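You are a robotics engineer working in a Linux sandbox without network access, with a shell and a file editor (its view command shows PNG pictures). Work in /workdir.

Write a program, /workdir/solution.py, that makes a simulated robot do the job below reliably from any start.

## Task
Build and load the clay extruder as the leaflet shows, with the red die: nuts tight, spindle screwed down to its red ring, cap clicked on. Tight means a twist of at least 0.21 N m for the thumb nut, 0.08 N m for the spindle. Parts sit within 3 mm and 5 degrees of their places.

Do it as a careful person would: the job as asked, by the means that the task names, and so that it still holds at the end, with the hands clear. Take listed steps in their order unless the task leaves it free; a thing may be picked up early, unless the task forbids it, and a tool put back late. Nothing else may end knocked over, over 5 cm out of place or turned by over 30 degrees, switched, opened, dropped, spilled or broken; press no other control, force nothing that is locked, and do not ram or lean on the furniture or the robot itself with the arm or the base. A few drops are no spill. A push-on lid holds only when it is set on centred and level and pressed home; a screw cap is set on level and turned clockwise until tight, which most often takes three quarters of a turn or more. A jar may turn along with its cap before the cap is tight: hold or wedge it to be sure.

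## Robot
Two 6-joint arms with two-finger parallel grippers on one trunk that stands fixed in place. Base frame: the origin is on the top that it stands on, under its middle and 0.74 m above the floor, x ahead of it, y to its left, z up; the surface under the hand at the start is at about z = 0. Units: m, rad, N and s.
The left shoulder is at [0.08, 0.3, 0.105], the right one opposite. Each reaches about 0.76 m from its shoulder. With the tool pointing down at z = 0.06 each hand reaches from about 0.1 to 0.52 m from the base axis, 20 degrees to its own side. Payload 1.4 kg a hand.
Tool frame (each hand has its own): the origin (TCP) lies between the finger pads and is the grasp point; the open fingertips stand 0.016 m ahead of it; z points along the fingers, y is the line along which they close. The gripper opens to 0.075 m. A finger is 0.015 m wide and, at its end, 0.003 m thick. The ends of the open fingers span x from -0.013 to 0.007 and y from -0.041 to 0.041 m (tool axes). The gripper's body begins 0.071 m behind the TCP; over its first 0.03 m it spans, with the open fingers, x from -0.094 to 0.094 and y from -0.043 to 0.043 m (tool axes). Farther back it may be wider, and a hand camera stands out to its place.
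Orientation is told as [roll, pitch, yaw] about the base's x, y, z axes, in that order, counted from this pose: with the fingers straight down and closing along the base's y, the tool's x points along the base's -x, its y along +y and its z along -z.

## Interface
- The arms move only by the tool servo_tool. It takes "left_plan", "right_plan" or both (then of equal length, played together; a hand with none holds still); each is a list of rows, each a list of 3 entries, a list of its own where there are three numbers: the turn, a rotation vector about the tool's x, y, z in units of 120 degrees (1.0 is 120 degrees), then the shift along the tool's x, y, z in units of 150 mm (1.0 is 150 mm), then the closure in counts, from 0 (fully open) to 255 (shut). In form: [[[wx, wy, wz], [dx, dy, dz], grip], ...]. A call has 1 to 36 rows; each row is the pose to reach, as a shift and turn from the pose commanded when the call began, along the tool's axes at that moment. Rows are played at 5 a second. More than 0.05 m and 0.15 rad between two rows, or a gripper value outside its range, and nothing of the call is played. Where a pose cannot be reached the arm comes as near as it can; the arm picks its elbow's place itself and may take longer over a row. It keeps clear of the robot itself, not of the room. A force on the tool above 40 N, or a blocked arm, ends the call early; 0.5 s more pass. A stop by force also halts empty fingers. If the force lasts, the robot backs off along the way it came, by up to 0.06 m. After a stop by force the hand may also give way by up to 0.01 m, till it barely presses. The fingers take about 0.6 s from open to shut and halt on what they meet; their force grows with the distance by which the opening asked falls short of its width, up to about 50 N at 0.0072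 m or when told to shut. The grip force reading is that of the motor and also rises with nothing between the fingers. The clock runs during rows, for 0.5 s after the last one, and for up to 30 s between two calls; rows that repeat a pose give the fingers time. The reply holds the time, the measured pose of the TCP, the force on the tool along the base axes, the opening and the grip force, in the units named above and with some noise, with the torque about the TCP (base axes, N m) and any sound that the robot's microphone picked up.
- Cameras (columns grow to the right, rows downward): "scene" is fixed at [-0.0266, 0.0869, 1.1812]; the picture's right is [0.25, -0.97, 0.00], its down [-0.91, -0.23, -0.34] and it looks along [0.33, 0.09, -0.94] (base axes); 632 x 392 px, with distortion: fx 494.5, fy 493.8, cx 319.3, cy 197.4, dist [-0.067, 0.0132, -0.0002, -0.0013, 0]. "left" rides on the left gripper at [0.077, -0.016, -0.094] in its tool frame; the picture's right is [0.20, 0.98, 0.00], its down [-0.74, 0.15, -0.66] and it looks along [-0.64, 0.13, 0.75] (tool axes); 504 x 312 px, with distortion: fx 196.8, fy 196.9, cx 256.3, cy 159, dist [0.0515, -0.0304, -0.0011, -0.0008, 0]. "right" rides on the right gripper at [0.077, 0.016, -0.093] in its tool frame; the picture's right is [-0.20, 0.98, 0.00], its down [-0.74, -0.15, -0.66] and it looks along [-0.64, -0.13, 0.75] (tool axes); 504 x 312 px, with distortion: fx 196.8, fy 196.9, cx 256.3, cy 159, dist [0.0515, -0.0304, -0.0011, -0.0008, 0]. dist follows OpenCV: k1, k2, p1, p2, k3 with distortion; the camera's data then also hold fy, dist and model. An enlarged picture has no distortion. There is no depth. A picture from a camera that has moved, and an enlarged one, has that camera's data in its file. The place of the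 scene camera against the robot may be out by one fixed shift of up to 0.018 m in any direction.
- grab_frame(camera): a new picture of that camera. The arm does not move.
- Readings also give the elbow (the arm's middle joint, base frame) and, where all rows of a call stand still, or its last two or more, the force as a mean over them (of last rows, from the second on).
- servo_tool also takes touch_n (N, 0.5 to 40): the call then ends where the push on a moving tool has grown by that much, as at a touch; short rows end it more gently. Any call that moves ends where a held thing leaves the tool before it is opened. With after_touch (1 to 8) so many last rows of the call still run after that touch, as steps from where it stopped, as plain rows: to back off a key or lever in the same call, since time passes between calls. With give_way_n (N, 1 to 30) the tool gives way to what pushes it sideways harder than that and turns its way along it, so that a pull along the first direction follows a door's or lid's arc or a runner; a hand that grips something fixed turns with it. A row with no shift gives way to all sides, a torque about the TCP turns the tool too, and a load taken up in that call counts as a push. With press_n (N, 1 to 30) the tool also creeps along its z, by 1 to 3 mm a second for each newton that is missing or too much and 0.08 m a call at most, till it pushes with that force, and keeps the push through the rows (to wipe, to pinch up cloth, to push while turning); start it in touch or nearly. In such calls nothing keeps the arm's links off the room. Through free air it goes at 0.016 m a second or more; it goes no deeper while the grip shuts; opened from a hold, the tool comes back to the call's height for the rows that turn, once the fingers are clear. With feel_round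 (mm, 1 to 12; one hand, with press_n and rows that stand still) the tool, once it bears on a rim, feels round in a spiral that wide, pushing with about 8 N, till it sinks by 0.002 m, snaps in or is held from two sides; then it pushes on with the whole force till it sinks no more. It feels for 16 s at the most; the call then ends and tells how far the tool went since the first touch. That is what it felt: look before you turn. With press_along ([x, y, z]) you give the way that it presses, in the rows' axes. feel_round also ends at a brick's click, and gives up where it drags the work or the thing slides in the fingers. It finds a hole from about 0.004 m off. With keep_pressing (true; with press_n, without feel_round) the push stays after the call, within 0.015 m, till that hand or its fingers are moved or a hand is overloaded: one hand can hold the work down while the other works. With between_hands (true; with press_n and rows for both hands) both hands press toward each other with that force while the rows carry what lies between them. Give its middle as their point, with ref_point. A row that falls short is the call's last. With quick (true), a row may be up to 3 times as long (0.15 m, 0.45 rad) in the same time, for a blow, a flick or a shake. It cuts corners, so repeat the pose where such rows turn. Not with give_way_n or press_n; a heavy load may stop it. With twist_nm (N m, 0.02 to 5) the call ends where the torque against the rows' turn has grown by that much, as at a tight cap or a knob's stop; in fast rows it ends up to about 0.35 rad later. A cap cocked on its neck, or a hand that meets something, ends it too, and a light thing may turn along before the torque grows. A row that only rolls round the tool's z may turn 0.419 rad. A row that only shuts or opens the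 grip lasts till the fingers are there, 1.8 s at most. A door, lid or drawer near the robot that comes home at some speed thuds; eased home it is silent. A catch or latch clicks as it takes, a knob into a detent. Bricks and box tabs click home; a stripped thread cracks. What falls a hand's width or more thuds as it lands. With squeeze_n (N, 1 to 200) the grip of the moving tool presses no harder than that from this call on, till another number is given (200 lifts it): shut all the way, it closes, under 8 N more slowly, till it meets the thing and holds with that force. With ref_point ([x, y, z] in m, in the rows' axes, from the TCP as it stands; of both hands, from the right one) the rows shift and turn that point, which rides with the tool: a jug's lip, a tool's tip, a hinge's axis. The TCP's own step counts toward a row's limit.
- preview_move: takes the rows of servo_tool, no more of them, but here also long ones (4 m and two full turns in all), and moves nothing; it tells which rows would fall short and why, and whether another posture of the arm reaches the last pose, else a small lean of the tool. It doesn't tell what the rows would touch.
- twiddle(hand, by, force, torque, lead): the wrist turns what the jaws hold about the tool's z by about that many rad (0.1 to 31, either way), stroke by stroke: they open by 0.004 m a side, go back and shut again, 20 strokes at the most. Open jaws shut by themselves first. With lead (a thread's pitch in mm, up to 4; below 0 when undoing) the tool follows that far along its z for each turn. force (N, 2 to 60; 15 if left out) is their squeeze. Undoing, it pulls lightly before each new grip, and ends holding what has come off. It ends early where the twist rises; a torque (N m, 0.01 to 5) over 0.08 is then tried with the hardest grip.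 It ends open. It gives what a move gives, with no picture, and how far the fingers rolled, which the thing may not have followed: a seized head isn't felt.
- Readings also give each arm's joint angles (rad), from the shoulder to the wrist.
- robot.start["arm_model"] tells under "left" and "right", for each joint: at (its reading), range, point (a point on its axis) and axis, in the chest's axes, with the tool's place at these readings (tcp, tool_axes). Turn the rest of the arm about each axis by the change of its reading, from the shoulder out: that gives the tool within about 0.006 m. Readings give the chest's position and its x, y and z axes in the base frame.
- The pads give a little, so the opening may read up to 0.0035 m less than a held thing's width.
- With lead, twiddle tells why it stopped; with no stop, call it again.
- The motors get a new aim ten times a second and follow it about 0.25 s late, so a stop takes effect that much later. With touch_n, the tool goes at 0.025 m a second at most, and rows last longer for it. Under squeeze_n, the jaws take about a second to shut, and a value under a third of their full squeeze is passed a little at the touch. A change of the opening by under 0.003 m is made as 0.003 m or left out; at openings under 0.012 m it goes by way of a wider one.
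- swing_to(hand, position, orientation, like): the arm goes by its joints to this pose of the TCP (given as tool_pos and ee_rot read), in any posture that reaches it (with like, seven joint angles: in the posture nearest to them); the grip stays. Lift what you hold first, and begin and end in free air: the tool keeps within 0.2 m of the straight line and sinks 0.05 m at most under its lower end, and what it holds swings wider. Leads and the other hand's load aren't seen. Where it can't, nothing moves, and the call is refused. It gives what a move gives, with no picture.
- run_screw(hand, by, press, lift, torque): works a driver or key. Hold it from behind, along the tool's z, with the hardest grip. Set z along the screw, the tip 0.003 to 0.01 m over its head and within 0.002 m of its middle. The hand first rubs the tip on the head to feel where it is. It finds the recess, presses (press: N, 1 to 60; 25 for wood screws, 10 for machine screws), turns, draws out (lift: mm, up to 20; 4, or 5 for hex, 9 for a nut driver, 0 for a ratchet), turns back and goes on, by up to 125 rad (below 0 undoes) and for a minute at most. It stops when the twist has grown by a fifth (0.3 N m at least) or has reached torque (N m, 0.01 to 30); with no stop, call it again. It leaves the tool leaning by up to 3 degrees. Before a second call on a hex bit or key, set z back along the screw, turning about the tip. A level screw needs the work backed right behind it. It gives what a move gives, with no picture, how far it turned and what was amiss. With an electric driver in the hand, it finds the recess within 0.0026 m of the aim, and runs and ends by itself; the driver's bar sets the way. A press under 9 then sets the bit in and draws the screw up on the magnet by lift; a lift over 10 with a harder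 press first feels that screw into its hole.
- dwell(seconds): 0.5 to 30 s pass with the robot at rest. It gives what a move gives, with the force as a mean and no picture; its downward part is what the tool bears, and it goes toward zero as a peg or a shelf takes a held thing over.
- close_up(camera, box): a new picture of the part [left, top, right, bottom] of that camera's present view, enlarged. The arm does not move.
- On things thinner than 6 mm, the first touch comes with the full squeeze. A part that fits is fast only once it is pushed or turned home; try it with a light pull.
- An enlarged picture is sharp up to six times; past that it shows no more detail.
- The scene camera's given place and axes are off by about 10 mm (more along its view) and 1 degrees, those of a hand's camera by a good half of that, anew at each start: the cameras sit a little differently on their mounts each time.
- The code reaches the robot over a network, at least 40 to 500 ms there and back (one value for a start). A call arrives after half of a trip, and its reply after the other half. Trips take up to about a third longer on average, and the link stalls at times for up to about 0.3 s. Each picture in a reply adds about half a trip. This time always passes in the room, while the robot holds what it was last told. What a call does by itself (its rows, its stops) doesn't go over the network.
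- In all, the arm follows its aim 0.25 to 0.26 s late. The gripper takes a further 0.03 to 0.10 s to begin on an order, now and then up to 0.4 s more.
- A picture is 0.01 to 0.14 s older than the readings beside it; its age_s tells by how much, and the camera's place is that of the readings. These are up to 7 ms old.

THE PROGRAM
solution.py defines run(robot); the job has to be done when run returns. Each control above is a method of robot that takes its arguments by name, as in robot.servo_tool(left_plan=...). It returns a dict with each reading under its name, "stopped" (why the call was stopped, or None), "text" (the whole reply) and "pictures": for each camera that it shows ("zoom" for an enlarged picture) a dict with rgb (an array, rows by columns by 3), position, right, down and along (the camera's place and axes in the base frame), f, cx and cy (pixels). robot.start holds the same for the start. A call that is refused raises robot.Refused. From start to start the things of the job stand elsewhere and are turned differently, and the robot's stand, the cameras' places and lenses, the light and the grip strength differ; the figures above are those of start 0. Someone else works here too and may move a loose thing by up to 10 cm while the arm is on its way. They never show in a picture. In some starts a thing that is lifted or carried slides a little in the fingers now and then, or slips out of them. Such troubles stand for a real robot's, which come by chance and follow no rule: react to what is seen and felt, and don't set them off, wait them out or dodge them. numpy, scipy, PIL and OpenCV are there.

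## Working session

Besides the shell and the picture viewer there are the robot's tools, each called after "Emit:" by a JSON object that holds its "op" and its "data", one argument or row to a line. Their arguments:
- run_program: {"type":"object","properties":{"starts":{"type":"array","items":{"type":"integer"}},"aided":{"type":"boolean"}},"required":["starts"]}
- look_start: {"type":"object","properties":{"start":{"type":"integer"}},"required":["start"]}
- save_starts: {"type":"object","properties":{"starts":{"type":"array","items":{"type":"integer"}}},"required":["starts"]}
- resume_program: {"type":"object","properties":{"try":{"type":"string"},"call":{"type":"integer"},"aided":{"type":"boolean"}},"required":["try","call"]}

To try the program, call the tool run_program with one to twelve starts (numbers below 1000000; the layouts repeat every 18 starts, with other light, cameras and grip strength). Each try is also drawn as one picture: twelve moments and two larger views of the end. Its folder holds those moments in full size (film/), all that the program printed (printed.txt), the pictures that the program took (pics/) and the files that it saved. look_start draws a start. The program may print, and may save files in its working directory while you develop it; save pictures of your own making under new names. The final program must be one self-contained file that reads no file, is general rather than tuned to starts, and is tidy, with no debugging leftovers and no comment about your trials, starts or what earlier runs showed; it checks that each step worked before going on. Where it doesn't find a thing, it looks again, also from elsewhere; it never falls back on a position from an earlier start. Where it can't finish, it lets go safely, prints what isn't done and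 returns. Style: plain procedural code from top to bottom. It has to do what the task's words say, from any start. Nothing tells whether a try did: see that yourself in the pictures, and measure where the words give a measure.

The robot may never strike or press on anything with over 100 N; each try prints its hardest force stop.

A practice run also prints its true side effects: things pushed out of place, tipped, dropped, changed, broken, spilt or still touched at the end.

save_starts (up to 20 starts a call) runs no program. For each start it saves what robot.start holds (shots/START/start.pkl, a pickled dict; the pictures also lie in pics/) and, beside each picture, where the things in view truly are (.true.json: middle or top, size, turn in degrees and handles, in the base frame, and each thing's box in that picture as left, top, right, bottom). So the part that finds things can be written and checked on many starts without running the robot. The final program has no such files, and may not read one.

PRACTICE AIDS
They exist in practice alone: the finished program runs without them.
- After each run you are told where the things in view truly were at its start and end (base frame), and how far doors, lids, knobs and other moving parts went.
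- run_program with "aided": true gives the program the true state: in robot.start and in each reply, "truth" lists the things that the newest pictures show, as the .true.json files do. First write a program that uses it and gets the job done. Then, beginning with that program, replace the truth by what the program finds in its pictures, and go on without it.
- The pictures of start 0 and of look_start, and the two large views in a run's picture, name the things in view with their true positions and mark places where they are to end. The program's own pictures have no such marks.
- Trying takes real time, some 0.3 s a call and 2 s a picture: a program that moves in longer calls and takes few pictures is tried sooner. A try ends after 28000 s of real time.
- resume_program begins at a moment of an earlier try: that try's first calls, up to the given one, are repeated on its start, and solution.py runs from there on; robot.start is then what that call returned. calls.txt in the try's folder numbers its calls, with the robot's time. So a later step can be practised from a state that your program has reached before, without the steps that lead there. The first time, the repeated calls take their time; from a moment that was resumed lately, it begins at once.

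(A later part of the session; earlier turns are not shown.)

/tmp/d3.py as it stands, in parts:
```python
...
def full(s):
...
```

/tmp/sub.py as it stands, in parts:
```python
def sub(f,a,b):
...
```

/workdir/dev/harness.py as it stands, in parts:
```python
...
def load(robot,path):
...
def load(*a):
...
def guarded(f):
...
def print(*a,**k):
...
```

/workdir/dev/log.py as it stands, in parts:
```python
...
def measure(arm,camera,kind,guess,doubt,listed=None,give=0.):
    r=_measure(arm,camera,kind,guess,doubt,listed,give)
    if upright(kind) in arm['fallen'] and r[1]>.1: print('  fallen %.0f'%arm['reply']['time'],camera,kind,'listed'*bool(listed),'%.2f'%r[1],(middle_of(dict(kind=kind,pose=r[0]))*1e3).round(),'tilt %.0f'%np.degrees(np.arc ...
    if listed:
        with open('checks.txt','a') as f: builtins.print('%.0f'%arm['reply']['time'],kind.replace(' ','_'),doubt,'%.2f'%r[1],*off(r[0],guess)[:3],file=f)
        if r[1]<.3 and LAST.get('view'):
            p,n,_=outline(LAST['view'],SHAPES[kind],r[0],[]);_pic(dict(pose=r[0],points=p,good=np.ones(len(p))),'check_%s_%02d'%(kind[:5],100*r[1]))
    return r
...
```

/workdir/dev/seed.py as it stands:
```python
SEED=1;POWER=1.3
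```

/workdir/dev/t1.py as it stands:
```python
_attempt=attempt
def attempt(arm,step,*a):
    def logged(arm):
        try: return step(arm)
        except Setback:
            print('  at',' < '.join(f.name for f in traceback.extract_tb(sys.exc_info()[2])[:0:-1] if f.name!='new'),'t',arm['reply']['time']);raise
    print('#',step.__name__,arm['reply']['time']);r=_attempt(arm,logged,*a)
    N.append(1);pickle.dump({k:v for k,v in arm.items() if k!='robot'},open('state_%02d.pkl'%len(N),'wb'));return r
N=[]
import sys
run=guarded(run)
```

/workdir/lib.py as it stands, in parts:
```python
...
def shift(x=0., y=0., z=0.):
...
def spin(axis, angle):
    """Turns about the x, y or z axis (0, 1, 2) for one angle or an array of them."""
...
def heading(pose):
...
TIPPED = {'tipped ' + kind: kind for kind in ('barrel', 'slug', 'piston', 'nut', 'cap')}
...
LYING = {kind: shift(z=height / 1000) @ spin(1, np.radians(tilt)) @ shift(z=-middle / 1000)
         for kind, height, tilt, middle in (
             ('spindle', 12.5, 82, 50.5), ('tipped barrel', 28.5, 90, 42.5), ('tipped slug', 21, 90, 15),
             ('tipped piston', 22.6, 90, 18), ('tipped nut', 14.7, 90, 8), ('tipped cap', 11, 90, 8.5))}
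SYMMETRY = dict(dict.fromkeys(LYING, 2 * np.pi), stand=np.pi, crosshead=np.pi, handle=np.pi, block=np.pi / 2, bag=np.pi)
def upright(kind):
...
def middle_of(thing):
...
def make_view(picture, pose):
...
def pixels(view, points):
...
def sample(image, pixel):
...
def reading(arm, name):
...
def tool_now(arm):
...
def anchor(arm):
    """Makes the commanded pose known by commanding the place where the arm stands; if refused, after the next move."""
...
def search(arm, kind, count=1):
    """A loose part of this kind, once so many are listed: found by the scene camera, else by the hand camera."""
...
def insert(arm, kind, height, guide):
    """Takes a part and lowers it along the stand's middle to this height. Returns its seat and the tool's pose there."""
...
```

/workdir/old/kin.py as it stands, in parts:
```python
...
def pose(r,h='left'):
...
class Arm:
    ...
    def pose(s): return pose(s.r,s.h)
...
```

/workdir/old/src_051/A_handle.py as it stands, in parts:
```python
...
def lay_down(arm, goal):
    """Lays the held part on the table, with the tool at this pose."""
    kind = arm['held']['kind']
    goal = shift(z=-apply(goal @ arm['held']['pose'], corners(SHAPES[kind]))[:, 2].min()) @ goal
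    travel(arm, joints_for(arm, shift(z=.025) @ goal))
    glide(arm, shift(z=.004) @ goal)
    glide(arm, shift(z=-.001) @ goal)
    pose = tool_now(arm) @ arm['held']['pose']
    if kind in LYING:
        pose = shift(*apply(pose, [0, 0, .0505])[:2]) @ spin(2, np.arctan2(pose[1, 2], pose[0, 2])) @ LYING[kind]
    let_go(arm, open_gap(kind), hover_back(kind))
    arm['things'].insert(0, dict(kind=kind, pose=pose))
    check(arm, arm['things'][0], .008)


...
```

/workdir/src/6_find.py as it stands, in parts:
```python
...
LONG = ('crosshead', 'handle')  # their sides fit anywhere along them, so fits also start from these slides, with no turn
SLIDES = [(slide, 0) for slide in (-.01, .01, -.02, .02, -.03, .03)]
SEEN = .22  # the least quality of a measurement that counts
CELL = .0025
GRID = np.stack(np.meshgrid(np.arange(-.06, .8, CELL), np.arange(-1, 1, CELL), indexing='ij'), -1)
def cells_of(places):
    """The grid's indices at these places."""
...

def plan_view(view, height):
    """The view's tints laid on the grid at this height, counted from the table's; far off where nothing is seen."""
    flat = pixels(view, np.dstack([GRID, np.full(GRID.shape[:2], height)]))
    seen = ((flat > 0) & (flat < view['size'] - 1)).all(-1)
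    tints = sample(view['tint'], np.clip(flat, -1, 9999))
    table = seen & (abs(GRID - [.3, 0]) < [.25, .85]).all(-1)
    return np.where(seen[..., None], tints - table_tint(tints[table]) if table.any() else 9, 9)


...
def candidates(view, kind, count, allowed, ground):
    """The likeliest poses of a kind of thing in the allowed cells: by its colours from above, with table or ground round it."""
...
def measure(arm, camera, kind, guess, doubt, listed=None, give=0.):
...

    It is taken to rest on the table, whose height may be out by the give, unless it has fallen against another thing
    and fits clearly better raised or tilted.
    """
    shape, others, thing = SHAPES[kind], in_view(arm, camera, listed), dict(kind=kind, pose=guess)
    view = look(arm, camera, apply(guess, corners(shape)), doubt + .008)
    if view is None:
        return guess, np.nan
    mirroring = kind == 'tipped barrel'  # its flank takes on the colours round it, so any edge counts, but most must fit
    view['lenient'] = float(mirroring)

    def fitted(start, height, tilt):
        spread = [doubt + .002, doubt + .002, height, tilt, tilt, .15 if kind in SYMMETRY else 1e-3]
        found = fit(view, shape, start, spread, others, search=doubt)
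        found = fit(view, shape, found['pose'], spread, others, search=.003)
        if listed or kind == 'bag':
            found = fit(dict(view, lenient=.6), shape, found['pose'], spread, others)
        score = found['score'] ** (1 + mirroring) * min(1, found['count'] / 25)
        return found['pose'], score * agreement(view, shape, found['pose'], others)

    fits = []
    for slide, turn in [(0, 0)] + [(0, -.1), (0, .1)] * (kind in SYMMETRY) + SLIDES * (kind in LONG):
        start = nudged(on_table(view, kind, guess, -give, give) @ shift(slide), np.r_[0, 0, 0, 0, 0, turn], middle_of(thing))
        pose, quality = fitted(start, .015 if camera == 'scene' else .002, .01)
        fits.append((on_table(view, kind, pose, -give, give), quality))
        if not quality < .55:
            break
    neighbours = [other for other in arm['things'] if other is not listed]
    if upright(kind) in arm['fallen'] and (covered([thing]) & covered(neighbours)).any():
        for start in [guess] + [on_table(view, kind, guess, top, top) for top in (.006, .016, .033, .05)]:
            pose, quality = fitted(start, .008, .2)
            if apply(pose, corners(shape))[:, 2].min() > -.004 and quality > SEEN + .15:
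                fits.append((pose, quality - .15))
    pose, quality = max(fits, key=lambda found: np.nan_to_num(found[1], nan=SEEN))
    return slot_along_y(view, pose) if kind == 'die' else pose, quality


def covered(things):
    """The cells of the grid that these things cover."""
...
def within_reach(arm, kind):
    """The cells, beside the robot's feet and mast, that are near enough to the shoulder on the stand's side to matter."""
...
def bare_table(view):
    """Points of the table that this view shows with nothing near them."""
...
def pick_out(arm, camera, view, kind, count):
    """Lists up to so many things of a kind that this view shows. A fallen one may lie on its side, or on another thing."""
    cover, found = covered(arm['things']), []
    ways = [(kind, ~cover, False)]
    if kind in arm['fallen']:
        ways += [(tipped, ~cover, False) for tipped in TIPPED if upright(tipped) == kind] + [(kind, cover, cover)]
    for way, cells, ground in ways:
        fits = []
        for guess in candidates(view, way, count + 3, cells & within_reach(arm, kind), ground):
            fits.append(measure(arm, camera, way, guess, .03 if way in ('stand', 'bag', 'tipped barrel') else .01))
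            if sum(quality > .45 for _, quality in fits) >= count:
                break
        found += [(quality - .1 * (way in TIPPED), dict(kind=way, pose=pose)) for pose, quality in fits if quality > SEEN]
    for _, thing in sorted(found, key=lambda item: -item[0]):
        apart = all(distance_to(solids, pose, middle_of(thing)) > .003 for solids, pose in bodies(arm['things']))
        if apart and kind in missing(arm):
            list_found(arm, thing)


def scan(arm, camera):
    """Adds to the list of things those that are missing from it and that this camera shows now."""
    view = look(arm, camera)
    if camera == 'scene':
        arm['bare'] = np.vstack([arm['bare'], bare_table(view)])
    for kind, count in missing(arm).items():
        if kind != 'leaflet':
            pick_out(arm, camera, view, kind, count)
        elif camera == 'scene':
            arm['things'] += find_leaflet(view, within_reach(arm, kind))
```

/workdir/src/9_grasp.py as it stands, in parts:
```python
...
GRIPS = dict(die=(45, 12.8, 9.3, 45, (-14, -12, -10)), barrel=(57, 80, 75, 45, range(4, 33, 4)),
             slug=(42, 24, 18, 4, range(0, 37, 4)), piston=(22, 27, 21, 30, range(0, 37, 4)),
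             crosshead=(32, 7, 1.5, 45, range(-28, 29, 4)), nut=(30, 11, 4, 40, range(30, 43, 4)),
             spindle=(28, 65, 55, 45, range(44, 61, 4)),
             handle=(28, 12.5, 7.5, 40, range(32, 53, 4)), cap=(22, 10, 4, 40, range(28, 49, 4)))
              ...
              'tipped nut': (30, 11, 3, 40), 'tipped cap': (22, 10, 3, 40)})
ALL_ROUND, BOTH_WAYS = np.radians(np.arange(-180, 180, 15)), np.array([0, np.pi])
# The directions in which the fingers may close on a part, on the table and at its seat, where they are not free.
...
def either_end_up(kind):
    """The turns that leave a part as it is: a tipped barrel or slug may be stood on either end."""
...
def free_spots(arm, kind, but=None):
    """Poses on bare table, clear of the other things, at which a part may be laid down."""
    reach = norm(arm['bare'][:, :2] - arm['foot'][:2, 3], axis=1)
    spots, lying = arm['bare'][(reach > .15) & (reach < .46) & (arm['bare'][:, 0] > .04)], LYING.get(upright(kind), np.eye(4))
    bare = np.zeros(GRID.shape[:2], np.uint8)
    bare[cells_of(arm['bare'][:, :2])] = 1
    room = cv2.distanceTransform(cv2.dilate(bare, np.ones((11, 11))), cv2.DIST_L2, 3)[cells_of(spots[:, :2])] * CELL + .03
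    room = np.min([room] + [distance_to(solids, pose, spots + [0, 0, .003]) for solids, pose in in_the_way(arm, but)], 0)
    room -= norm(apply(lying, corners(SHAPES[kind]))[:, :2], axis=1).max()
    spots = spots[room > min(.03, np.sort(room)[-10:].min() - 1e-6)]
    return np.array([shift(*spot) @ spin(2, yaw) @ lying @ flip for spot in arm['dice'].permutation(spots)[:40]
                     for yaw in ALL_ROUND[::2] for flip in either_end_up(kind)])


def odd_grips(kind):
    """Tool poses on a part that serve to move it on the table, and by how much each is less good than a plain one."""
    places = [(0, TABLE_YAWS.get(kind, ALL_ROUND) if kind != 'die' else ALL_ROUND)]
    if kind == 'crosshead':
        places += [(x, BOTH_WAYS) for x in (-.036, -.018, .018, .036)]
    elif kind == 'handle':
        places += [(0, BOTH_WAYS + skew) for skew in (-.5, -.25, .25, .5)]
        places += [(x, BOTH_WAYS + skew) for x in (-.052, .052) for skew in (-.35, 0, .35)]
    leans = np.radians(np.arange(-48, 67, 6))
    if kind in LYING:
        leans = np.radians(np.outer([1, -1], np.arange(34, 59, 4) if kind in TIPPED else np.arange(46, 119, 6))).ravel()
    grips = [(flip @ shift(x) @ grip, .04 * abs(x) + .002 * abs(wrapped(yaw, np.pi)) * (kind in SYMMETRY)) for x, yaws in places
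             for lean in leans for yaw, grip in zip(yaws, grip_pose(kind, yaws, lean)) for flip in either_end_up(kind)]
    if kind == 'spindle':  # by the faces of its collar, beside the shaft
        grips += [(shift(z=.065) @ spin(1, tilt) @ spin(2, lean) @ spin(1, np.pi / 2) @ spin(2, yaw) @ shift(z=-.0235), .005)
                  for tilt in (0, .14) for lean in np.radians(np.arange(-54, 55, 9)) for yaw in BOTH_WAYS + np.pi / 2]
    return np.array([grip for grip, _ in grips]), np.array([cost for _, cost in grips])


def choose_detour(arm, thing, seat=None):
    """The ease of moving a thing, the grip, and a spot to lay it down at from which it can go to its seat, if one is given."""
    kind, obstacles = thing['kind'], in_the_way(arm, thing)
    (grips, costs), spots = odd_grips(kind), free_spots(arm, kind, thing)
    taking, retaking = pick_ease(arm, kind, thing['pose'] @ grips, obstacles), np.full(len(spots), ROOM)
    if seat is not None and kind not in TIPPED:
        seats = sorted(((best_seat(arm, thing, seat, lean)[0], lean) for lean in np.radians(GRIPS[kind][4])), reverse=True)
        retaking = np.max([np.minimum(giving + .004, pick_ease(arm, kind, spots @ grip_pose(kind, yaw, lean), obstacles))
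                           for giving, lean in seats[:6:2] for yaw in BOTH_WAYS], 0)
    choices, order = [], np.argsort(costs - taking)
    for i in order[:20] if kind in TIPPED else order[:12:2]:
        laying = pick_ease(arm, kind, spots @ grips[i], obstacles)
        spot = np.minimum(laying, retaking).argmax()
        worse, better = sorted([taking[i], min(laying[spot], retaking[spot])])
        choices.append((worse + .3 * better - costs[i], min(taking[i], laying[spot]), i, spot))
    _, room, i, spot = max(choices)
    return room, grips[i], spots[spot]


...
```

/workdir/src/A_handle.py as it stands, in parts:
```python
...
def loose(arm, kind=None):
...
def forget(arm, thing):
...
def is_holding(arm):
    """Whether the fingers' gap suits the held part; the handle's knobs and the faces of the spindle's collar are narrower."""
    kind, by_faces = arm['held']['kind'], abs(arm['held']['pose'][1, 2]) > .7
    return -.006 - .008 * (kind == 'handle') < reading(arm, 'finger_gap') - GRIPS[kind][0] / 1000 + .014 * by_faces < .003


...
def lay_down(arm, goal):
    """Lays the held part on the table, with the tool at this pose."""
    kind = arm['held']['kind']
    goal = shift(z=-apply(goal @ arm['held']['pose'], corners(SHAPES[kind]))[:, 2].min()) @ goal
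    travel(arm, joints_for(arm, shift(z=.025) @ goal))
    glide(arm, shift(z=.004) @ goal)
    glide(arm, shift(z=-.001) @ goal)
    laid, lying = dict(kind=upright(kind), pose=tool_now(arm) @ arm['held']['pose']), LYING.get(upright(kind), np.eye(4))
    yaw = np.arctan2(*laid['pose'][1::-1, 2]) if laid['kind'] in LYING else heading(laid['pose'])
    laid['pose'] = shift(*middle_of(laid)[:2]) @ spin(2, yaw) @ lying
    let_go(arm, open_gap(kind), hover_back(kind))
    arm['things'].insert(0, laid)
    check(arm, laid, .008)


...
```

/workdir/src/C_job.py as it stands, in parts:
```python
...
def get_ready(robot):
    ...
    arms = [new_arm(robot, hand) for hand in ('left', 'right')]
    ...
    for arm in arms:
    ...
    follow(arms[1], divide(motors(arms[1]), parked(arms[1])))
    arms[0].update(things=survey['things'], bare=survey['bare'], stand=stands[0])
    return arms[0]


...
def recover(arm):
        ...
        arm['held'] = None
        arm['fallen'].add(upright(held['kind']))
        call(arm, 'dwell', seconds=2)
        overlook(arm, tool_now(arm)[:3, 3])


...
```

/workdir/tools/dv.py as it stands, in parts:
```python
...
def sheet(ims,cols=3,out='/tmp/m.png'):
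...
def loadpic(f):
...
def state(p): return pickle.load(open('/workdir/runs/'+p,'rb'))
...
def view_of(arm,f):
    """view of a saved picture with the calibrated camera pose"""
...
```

```bash
cd /workdir && python3 - <<'E'
import sys;sys.path.insert(0,'tools')
from sub import sub
f='src/6_find.py'
sub(f,"""SEEN = .22 ""","""TURNS = [(0, turn) for turn in (-.4, .4, -.8, .8, -1.2, 1.2, 1.6)]  # from above, a tipped part hardly shows which way it lies
SEEN = .22 """)
sub(f,"(kind in SYMMETRY) + SLIDES * (kind in LONG):","(kind in SYMMETRY) + SLIDES * (kind in LONG) + TURNS * (kind in TIPPED):")
f='src/9_grasp.py'
sub(f,"""    \"\"\"Poses on bare table, clear of the other things, at which a part may be laid down.\"\"\"
""","""    \"\"\"Poses on bare table, clear of the other things, at which a part may be put: stood up, or still lying.\"\"\"
""")
sub(f,"""    spots, lying = arm['bare'][(reach > .15) & (reach < .46) & (arm['bare'][:, 0] > .04)], LYING.get(upright(kind), np.eye(4))
""","""    spots, lying = arm['bare'][(reach > .15) & (reach < .46) & (arm['bare'][:, 0] > .04)], LYING.get(kind, np.eye(4))
""")
sub(f,"""    return np.array([shift(*spot) @ spin(2, yaw) @ lying @ flip for spot in arm['dice'].permutation(spots)[:40]
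                     for yaw in ALL_ROUND[::2] for flip in either_end_up(kind)])
""","""    return np.array([shift(*spot) @ spin(2, yaw) @ rest for spot in arm['dice'].permutation(spots)[:40]
                     for yaw in ALL_ROUND[::2] for rest in [lying] + either_end_up(kind) * (kind in TIPPED)])
""")
sub(f,"""    if kind == 'spindle':  # by the faces of its collar, beside the shaft
        grips += [(shift(z=.065) @ spin(1, tilt) @ spin(2, lean) @ spin(1, np.pi / 2) @ spin(2, yaw) @ shift(z=-.0235), .005)
                  for tilt in (0, .14) for lean in np.radians(np.arange(-54, 55, 9)) for yaw in BOTH_WAYS + np.pi / 2]
""","""    if kind in FACES:
        _, middle, short = np.array(FACES[kind]) / 1000
        grips += [(shift(z=middle) @ spin(1, tilt) @ spin(2, lean) @ spin(1, np.pi / 2) @ spin(2, yaw) @ shift(z=-.016 - short), .005)
                  for tilt in (0, .14) for lean in np.radians(np.arange(-54, 55, 9)) for yaw in BOTH_WAYS + np.pi / 2]
""")
sub(f,"""ALL_ROUND, BOTH_WAYS =""","""# Flat faces by which a lying part can be drawn out of a tight place: width, height, the fingertips' distance from the axis (mm)
FACES = {'spindle': (14, 65, 7.5), 'tipped slug': (30, 15, -5), 'tipped nut': (16, 8, -5), 'tipped cap': (17, 8.5, -4)}
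ALL_ROUND, BOTH_WAYS =""")
sub(f,"""    if seat is not None and kind not in TIPPED:
""","""    if kind in TIPPED:
        retaking[abs(spots[:, 2, 2]) < .5] = .002
    elif seat is not None:
""")
f='src/A_handle.py'
sub(f,"""    \"\"\"Whether the fingers' gap suits the held part; the handle's knobs and the faces of the spindle's collar are narrower.\"\"\"
    kind, by_faces = arm['held']['kind'], abs(arm['held']['pose'][1, 2]) > .7
    return -.006 - .008 * (kind == 'handle') < reading(arm, 'finger_gap') - GRIPS[kind][0] / 1000 + .014 * by_faces < .003
""","""    \"\"\"Whether the fingers' gap suits the held part; the handle is narrower at its knobs.\"\"\"
    kind = arm['held']['kind']
    width = (FACES if kind in FACES and abs(arm['held']['pose'][1, 2]) > .7 else GRIPS)[kind][0] / 1000
    return -.006 - .008 * (kind == 'handle') < reading(arm, 'finger_gap') - width < .003
""")
sub(f,"""    laid, lying = dict(kind=upright(kind), pose=tool_now(arm) @ arm['held']['pose']), LYING.get(upright(kind), np.eye(4))
    yaw = np.arctan2(*laid['pose'][1::-1, 2]) if laid['kind'] in LYING else heading(laid['pose'])
    laid['pose'] = shift(*middle_of(laid)[:2]) @ spin(2, yaw) @ lying
""","""    pose = tool_now(arm) @ arm['held']['pose']
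    laid = dict(kind=upright(kind) if abs(pose[2, 2]) > .7 else kind, pose=pose)
    yaw = np.arctan2(*pose[1::-1, 2]) if laid['kind'] in LYING else heading(pose)
    laid['pose'] = shift(*middle_of(laid)[:2]) @ spin(2, yaw) @ LYING.get(laid['kind'], np.eye(4))
""")
E
cat > dev/t2.py <<'E'
def run(robot):
    arm=load(robot,'075_start89/state_05.pkl');anchor(arm)
    forget(arm,loose(arm,'slug')[0]);arm['fallen'].add('slug');arm['grip']=255
    attempt(arm,load_slug,3)
run=guarded(run)
E
python3 tools/build.py dev/harness.py dev/log.py dev/t1.py dev/t2.py; sed -n 245,262p runs/073_start89/calls.txt | awk '{printf "%s:%s:%s ",$1,$2,substr($4,1,2)} END{print ""}'
```

```text
245:334.4:cl 246:334.6:cl 247:336.2:se 248:337.5:se 249:338.9:se 250:340.3:se 251:342.1:se 252:343.6:se 253:344.8:se 254:346.4:se 255:346.5:cl 256:346.6:cl 257:347.2:cl 258:348.0:cl 259:348.7:cl 260:349.4:cl 261:350.4:cl 262:351.5:cl 
```

Emit:
{"op": "resume_program", "data": {
  "try": "073_start89",
  "call": 273,
  "aided": true
}}

```text
start 89: the program ran to its end; ended at 1833 s after 1130 calls; force stops 0; side effects: none; picture: runs/076_start89/film.png
truly, at the start (base frame, m): strap die middle [0.134, 0.418, 0.008], turned -53.0 degrees; extruder barrel middle [0.504, 0.22, 0.043], turned -106.0 degrees; clay slug middle [0.359, 0.462, 0.015], turned -89.0 degrees; clay slug middle [0.434, 0.475, 0.015], turned -86.0 degrees; piston middle [0.445, 0.547, 0.018], turned -118.0 degrees; crosshead middle [0.248, 0.038, 0.007], turned 41.0 degrees; wing handle middle [0.257, 0.213, 0.009], turned 58.0 degrees; thumb nut middle [0.438, 0.01, 0.008], turned -85.0 degrees; thumb nut middle [0.151, 0.226, 0.008], turned -152.0 degrees; spindle middle [0.452, 0.3, 0.014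], turned -177.0 degrees; lock cap middle [0.38, 0.001, 0.009], turned 115.0 degrees; coil die middle [0.265, 0.61, 0.008], turned -70.0 degrees; long ware board middle [0.48, -0.2, 0.006], turned -88.0 degrees; star die middle [0.255, 0.43, 0.008], turned -70.0 degrees; bagged clay middle [0.45, 0.85, 0.043], turned -94.0 degrees; spindle block middle [0.425, 0.1, 0.017], turned -90.0 degrees
truly, at the end (base frame, m): strap die middle [0.359, 0.3, 0.06], turned -91.0 degrees; extruder barrel middle [0.359, 0.3, 0.105], turned -107.0 degrees; clay slug middle [0.36, 0.301, 0.083], turned -125.0 degrees; clay slug middle [0.359, 0.301, 0.113], turned -147.0 degrees; piston middle [0.445, 0.548, 0.018], turned -119.0 degrees; crosshead middle [0.248, 0.038, 0.007], turned 41.0 degrees; wing handle middle [0.257, 0.213, 0.009], turned 58.0 degrees; thumb nut middle [0.438, 0.01, 0.008], turned -85.0 degrees; thumb nut middle [0.151, 0.226, 0.008], turned -152.0 degrees; spindle middle [0.452, 0.3, 0.014], turned -177.0 degrees; lock cap middle [0.38, 0.001, 0.009], turned 115.0 degrees; star die middle [0.255, 0.43, 0.008], turned -70.0 degrees; spindle block middle [0.425, 0.1, 0.017], turned -90.0 degrees; coil die middle [0.265, 0.61, 0.008], turned -70.0 degrees; leaflet middle [0.647, 0.537, 0.133], turned -89.0 degrees
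```

```bash
cd /workdir && wc -l runs/076_start89/log.txt; grep -v "fallen.* 0\.1[0-9] " runs/076_start89/log.txt | cut -c1-150 | head -70
```

```text
145 runs/076_start89/log.txt
# load_slug 365.0
  fallen 368 scene tipped slug  0.26 [442. 545.  21.] tilt 90 [([0.361, 0.301, 0.083], -125.0, 0), ([0.338, 0.762, 0.021], 85.0, 90)]
  fallen 368 scene slug  0.20 [444. 548.  15.] tilt 0 [([0.361, 0.301, 0.083], -125.0, 0), ([0.338, 0.762, 0.021], 85.0, 90)]
  fallen 385 scene tipped slug  0.26 [442. 545.  21.] tilt 90 [([0.361, 0.301, 0.083], -125.0, 0), ([0.338, 0.762, 0.021], 85.0, 90)]
  not seen yellow die kept
  not seen crosshead kept
  fallen 469 left slug  0.24 [441. 548.  15.] tilt 0 [([0.361, 0.301, 0.083], -125.0, 0), ([0.338, 0.762, 0.021], 85.0, 90)]
  fallen 469 left slug  0.21 [441. 548.  15.] tilt 0 [([0.361, 0.301, 0.083], -125.0, 0), ([0.338, 0.762, 0.021], 85.0, 90)]
  not seen piston kept
  not seen spindle kept
  not seen nut kept
  not seen block kept
  fallen 633 left tipped slug  0.24 [672. 344.  21.] tilt 90 [([0.361, 0.301, 0.083], -125.0, 0), ([0.338, 0.762, 0.021], 85.0, 90)]
  not seen tipped slug FORGOTTEN
  fallen 694 scene tipped slug  0.22 [440. 543.  21.] tilt 90 [([0.361, 0.301, 0.083], -125.0, 0), ([0.338, 0.762, 0.021], 85.0, 90)]
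  fallen 694 scene slug  0.38 [443. 548.  15.] tilt 0 [([0.361, 0.301, 0.083], -125.0, 0), ([0.338, 0.762, 0.021], 85.0, 90)]
  not seen spindle kept
  not seen yellow die kept
  fallen 750 left slug  0.20 [442. 547.  15.] tilt 0 [([0.361, 0.301, 0.083], -125.0, 0), ([0.338, 0.762, 0.021], 85.0, 90)]
  not seen handle kept
  fallen 795 left slug  0.23 [441. 550.  15.] tilt 0 [([0.361, 0.301, 0.083], -125.0, 0), ([0.338, 0.762, 0.021], 85.0, 90)]
  fallen 795 left slug  0.26 [440. 549.  15.] tilt 0 [([0.361, 0.301, 0.083], -125.0, 0), ([0.338, 0.762, 0.021], 85.0, 90)]
  fallen 831 left tipped slug  0.21 [ 0. 41. 21.] tilt 90 [([0.361, 0.301, 0.083], -125.0, 0), ([0.338, 0.762, 0.021], 85.0, 90)]
  fallen 882 left tipped slug  0.20 [341. 765.  21.] tilt 90 [([0.361, 0.301, 0.083], -125.0, 0), ([0.338, 0.762, 0.021], 85.0, 90)]
  not seen spindle kept
  not seen nut kept
  not seen block kept
  not seen cap kept
  at search < take < insert < load_slug t 962.8
Setback: the slug is not to be found.
  fallen 987 scene tipped slug  0.47 [441. 543.  21.] tilt 90 [([0.361, 0.301, 0.083], -125.0, 0), ([0.338, 0.762, 0.021], 85.0, 90)]
  not seen yellow die kept
  fallen 1036 left tipped slug  0.25 [438. 546.  21.] tilt 90 [([0.361, 0.301, 0.083], -125.0, 0), ([0.338, 0.762, 0.021], 85.0, 90)]
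  fallen 1036 left slug  0.23 [442. 550.  15.] tilt 0 [([0.361, 0.301, 0.083], -125.0, 0), ([0.338, 0.762, 0.021], 85.0, 90)]
  not seen crosshead kept
  not seen handle kept
  fallen 1080 left tipped slug  0.24 [435. 550.  21.] tilt 90 [([0.361, 0.301, 0.083], -125.0, 0), ([0.338, 0.762, 0.021], 85.0, 90)]
  fallen 1080 left slug  0.24 [442. 550.  15.] tilt 0 [([0.361, 0.301, 0.083], -125.0, 0), ([0.338, 0.762, 0.021], 85.0, 90)]
  not seen nut kept
  fallen 1164 left tipped slug  0.21 [339. 765.  21.] tilt 90 [([0.361, 0.301, 0.083], -125.0, 0), ([0.338, 0.762, 0.021], 85.0, 90)]
  fallen 1164 left tipped slug  0.21 [339. 766.  21.] tilt 90 [([0.361, 0.301, 0.083], -125.0, 0), ([0.338, 0.762, 0.021], 85.0, 90)]
  not seen spindle kept
  not seen cap kept
  not seen nut kept
  not seen block kept
  at search < take < insert < load_slug t 1244.7
Setback: the slug is not to be found.
  fallen 1263 scene tipped slug  0.43 [442. 542.  21.] tilt 90 [([0.361, 0.301, 0.083], -125.0, 0), ([0.338, 0.762, 0.021], 85.0, 90)]
  fallen 1263 scene slug  0.32 [443. 549.  15.] tilt 0 [([0.361, 0.301, 0.083], -125.0, 0), ([0.338, 0.762, 0.021], 85.0, 90)]
  not seen yellow die kept
  fallen 1319 left tipped slug  0.24 [438. 547.  21.] tilt 90 [([0.361, 0.301, 0.083], -125.0, 0), ([0.338, 0.762, 0.021], 85.0, 90)]
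  fallen 1319 left slug  0.26 [444. 548.  15.] tilt 0 [([0.361, 0.301, 0.083], -125.0, 0), ([0.338, 0.762, 0.021], 85.0, 90)]
  fallen 1366 left slug  0.27 [441. 549.  15.] tilt 0 [([0.361, 0.301, 0.083], -125.0, 0), ([0.338, 0.762, 0.021], 85.0, 90)]
  fallen 1405 left tipped slug  0.25 [645. 326.  21.] tilt 90 [([0.361, 0.301, 0.083], -125.0, 0), ([0.338, 0.762, 0.021], 85.0, 90)]
  not seen tipped slug FORGOTTEN
  not seen handle kept
  not seen spindle kept
  not seen yellow die kept
  fallen 1526 left slug  0.27 [444. 548.  15.] tilt 0 [([0.361, 0.301, 0.083], -125.0, 0), ([0.338, 0.762, 0.021], 85.0, 90)]
  fallen 1570 left slug  0.22 [441. 549.  15.] tilt 0 [([0.361, 0.301, 0.083], -125.0, 0), ([0.338, 0.762, 0.021], 85.0, 90)]
  not seen nut kept
  fallen 1656 left tipped slug  0.23 [342. 768.  21.] tilt 90 [([0.361, 0.301, 0.083], -125.0, 0), ([0.338, 0.762, 0.021], 85.0, 90)]
  fallen 1656 left tipped slug  0.23 [342. 768.  21.] tilt 90 [([0.361, 0.301, 0.083], -125.0, 0), ([0.338, 0.762, 0.021], 85.0, 90)]
  fallen 1678 left tipped slug listed 0.68 [340. 766.  21.] tilt 90 [([0.361, 0.301, 0.083], -125.0, 0), ([0.338, 0.762, 0.021], 85.0, 90)]
  detour tipped slug room 11.3 lean 84 [195. 540.  21.]
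  fallen 1689 left tipped slug listed 0.59 [339. 764.  21.] tilt 90 [([0.361, 0.301, 0.083], -125.0, 0), ([0.338, 0.762, 0.021], 85.0, 90)]
  held 1712 tipped slug gap 30.0 fit 0.46/67 [-1.7  2.1 10.8] lean 34.9 side 56.8 
  grasp 1678 tipped slug True lean 84 [354.3 762.9  21. ] at 0 yaw -90  gap 30.0
  fallen 1728 left tipped slug listed 0.45 [184. 542.  21.] tilt 90 [([0.361, 0.301, 0.083], -125.0, 0), ([0.182, 0.541, 0.021], 90.0, 90)]
  laid [178.8 533.5  29.8]
```

```bash
cd /workdir && cat > /tmp/b.py <<'E'
import sys;sys.path.insert(0,'/workdir/tools')
from dv import *
import re
def scenes(run):
    P=sorted(glob.glob(f'/workdir/runs/{run}/pics/*_zoom.json'),key=lambda f:int(re.search(r'/(\d+)_',f.split('pics')[1])[1]))
    J=[json.load(open(p)) for p in P];f0=J[0]['f']
    return [p[:-5]+'.png' for p,j in zip(P,J) if j['position'][2]>.8 and abs(j['f']-f0)<1]
ims=[]
for run,k in (('073_start89',-2),('073_start84',3)):
    S=scenes(run);print([s.split('/')[-1][:-9] for s in S])
    a,b=[make_view(loadpic(s),np.eye(4)) for s in (S[0],S[k])]
    d=b['tint']-a['tint'];print(np.median(d,(0,1)));d=norm(d-np.median(d,(0,1)),axis=-1);print(np.percentile(d,[50,90,95,99]))
    ims+=[b['smooth'].astype(np.uint8),np.dstack([np.clip(d/.2*255,0,255).astype(np.uint8)]*3)]
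sheet(ims,2)
E
python3 /tmp/b.py
```

```text
['009', '309', '328', '556', '571', '777', '792']
[ 0. -0.  0.]
[0.01 0.02 0.03 0.12]
['009', '182', '743', '766', '790', '813', '836', '860', '883', '916', '944', '973', '996', '1019', '1043', '1066', '1089', '1113', '1136', '1159', '1183', '1206', '1229', '1252', '1276', '1299', '1322', '1346', '1369', '1392', '1415', '1439', '1462', '1485', '1508', '1532', '1555', '1578', '1601', '1625', '1648', '1671', '1694']
[ 0. -0.  0.]
[0.   0.01 0.02 0.18]
```

View /tmp/m.png

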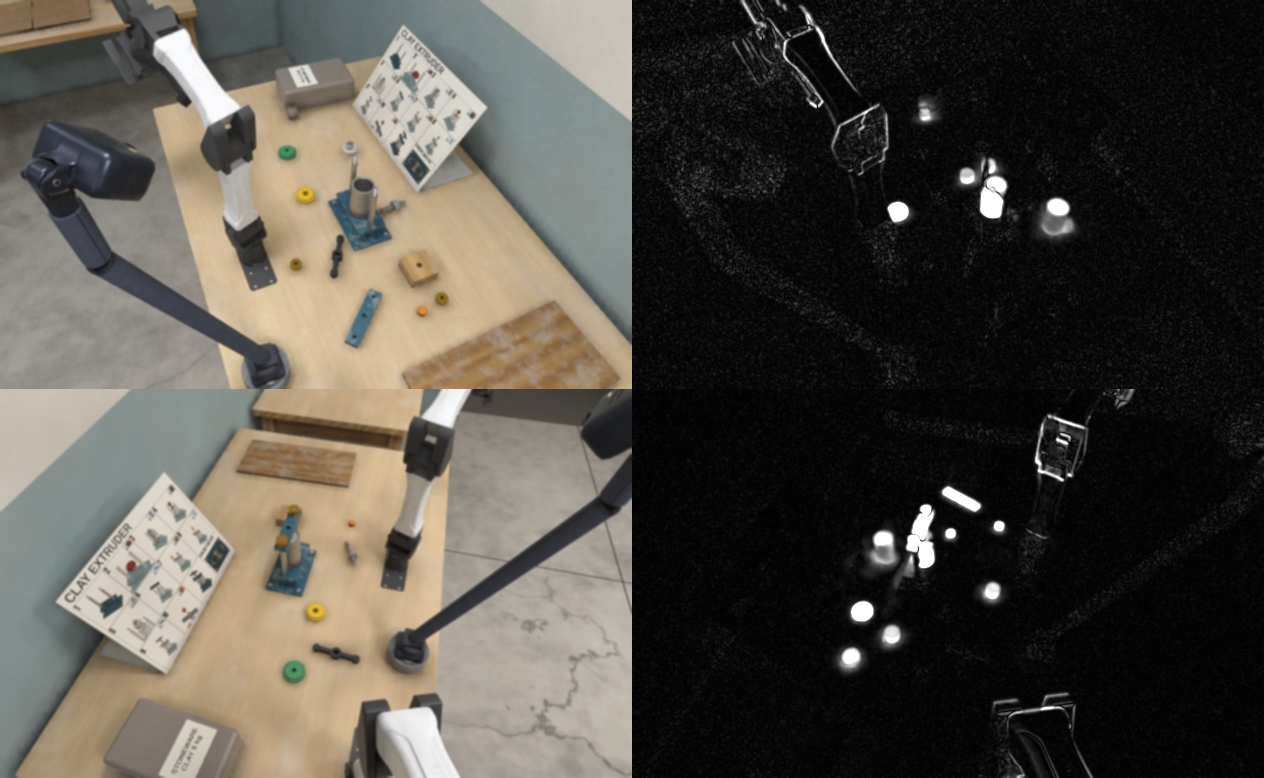

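```bash
cd /workdir && python3 - <<'E'
import sys;sys.path.insert(0,'tools')
from sub import sub
f='src/6_find.py'
sub(f,"""def plan_view(view, height):
    \"\"\"The view's tints laid on the grid at this height, counted from the table's; far off where nothing is seen.\"\"\"
    flat = pixels(view, np.dstack([GRID, np.full(GRID.shape[:2], height)]))
    seen = ((flat > 0) & (flat < view['size'] - 1)).all(-1)
    tints = sample(view['tint'], np.clip(flat, -1, 9999))
""","""def on_grid(view, image, height):
    \"\"\"An image of this view laid on the grid at this height, and the cells that it reaches.\"\"\"
    flat = pixels(view, np.dstack([GRID, np.full(GRID.shape[:2], height)]))
    return sample(image, np.clip(flat, -1, 9999)), ((flat > 0) & (flat < view['size'] - 1)).all(-1)


def changed_cells(first, view):
    \"\"\"The cells near which the scene camera's view differs from its first one.\"\"\"
    difference = view['tint'] - first['tint']
    difference, seen = on_grid(view, cv2.blur(norm(difference - np.median(difference, (0, 1)), axis=-1), (5, 5)), .015)
    return cv2.dilate(np.uint8(seen & (difference > .06)), np.ones((9, 9))) > 0


def plan_view(view, height):
    \"\"\"The view's tints laid on the grid at this height, counted from the table's; far off where nothing is seen.\"\"\"
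    tints, seen = on_grid(view, view['tint'], height)
""")
sub(f,"""        if listed or kind == 'bag':
""","""        if listed or kind == 'bag' or fallen and arm['changed'][cells_of(middle_of(thing)[:2])]:
""")
sub(f,"""    mirroring = kind == 'tipped barrel' ""","""    fallen = upright(kind) in arm['fallen']
    mirroring = kind == 'tipped barrel' """)
sub(f,"    if upright(kind) in arm['fallen'] and (covered([thing]) & covered(neighbours)).any():","    if fallen and (covered([thing]) & covered(neighbours)).any():")
sub(f,"""    \"\"\"Lists up to so many things of a kind that this view shows. A fallen one may lie on its side, or on another thing.\"\"\"
    cover, found = covered(arm['things']), []
    ways = [(kind, ~cover, False)]
    if kind in arm['fallen']:
""","""    \"\"\"Lists up to so many things of a kind that this view shows.

    A fallen one may lie on its side or on another thing, and is less likely where the scene camera has seen no change.
    \"\"\"
    cover, likely, found = covered(arm['things']), np.ones(GRID.shape[:2]), []
    ways = [(kind, ~cover, False)]
    if kind in arm['fallen']:
        likely[~arm['changed']] = .6
""")
sub(f,"candidates(view, way, count + 3, cells & within_reach(arm, kind), ground):","candidates(view, way, count + 3, likely * (cells & within_reach(arm, kind)), ground):")
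sub(f,"""        found += [(quality - .1 * (way in TIPPED), dict(kind=way, pose=pose)) for pose, quality in fits if quality > SEEN]
""","""        fits = [(pose, quality * likely[cells_of(middle_of(dict(kind=way, pose=pose))[:2])]) for pose, quality in fits]
        found += [(quality - .1 * (way in TIPPED), dict(kind=way, pose=pose)) for pose, quality in fits if quality > SEEN]
""")
sub(f,"""        arm['bare'] = np.vstack([arm['bare'], bare_table(view)])
""","""        arm['bare'] = np.vstack([arm['bare'], bare_table(view)])
        arm['changed'] = changed_cells(arm.setdefault('first view', view), view)
""")
sub('src/C_job.py',"""    arms[0].update(things=survey['things'], bare=survey['bare'], stand=stands[0])
""","""    arms[0].update({name: survey[name] for name in ('things', 'bare', 'first view', 'changed')}, stand=stands[0])
""")
sub('src/C_job.py',"""        arm['fallen'].add(upright(held['kind']))
""","""        arm['fallen'].add(upright(held['kind']))
        arm['changed'][:] = False
""")
E
grep -n "def cells_of" -A3 src/6_find.py; python3 tools/build.py lib; cat > /tmp/b.py <<'E'
import sys;sys.path.insert(0,'/workdir/tools')
from dv import *
arm=state('075_start89/state_05.pkl')
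a,b=[view_of(arm,f'/workdir/runs/073_start89/pics/{n}_zoom.png') for n in ('009',777)]
t=time.time();c=changed_cells(a,b);print(time.time()-t,c.mean(),c[cells_of(np.array([.338,.762]))],c[cells_of(np.array([.442,.545]))],c[cells_of(np.array([.11,.25]))])
E
python3 /tmp/b.py
sed -i "s/print('  fallen %.0f'%arm\['reply'\]\['time'\],camera,kind,'listed'\*bool(listed),/print('  fallen %.0f'%arm['reply']['time'],camera,kind,'listed'*bool(listed)+'CH'*bool(arm['changed'][cells_of(middle_of(dict(kind=kind,pose=r[0]))[:2])]),/" dev/log.py
python3 tools/build.py dev/harness.py dev/log.py dev/t1.py dev/seed.py dev/t5.py
```

```text
14:def cells_of(places):
15-    """The grid's indices at these places."""
16-    return tuple(np.moveaxis(np.clip(((places - GRID[0, 0]) / CELL).astype(int), 0, np.array(GRID.shape[:2]) - 1), -1, 0))
17-
0.07037115097045898 0.04948550724637681 True False False
```

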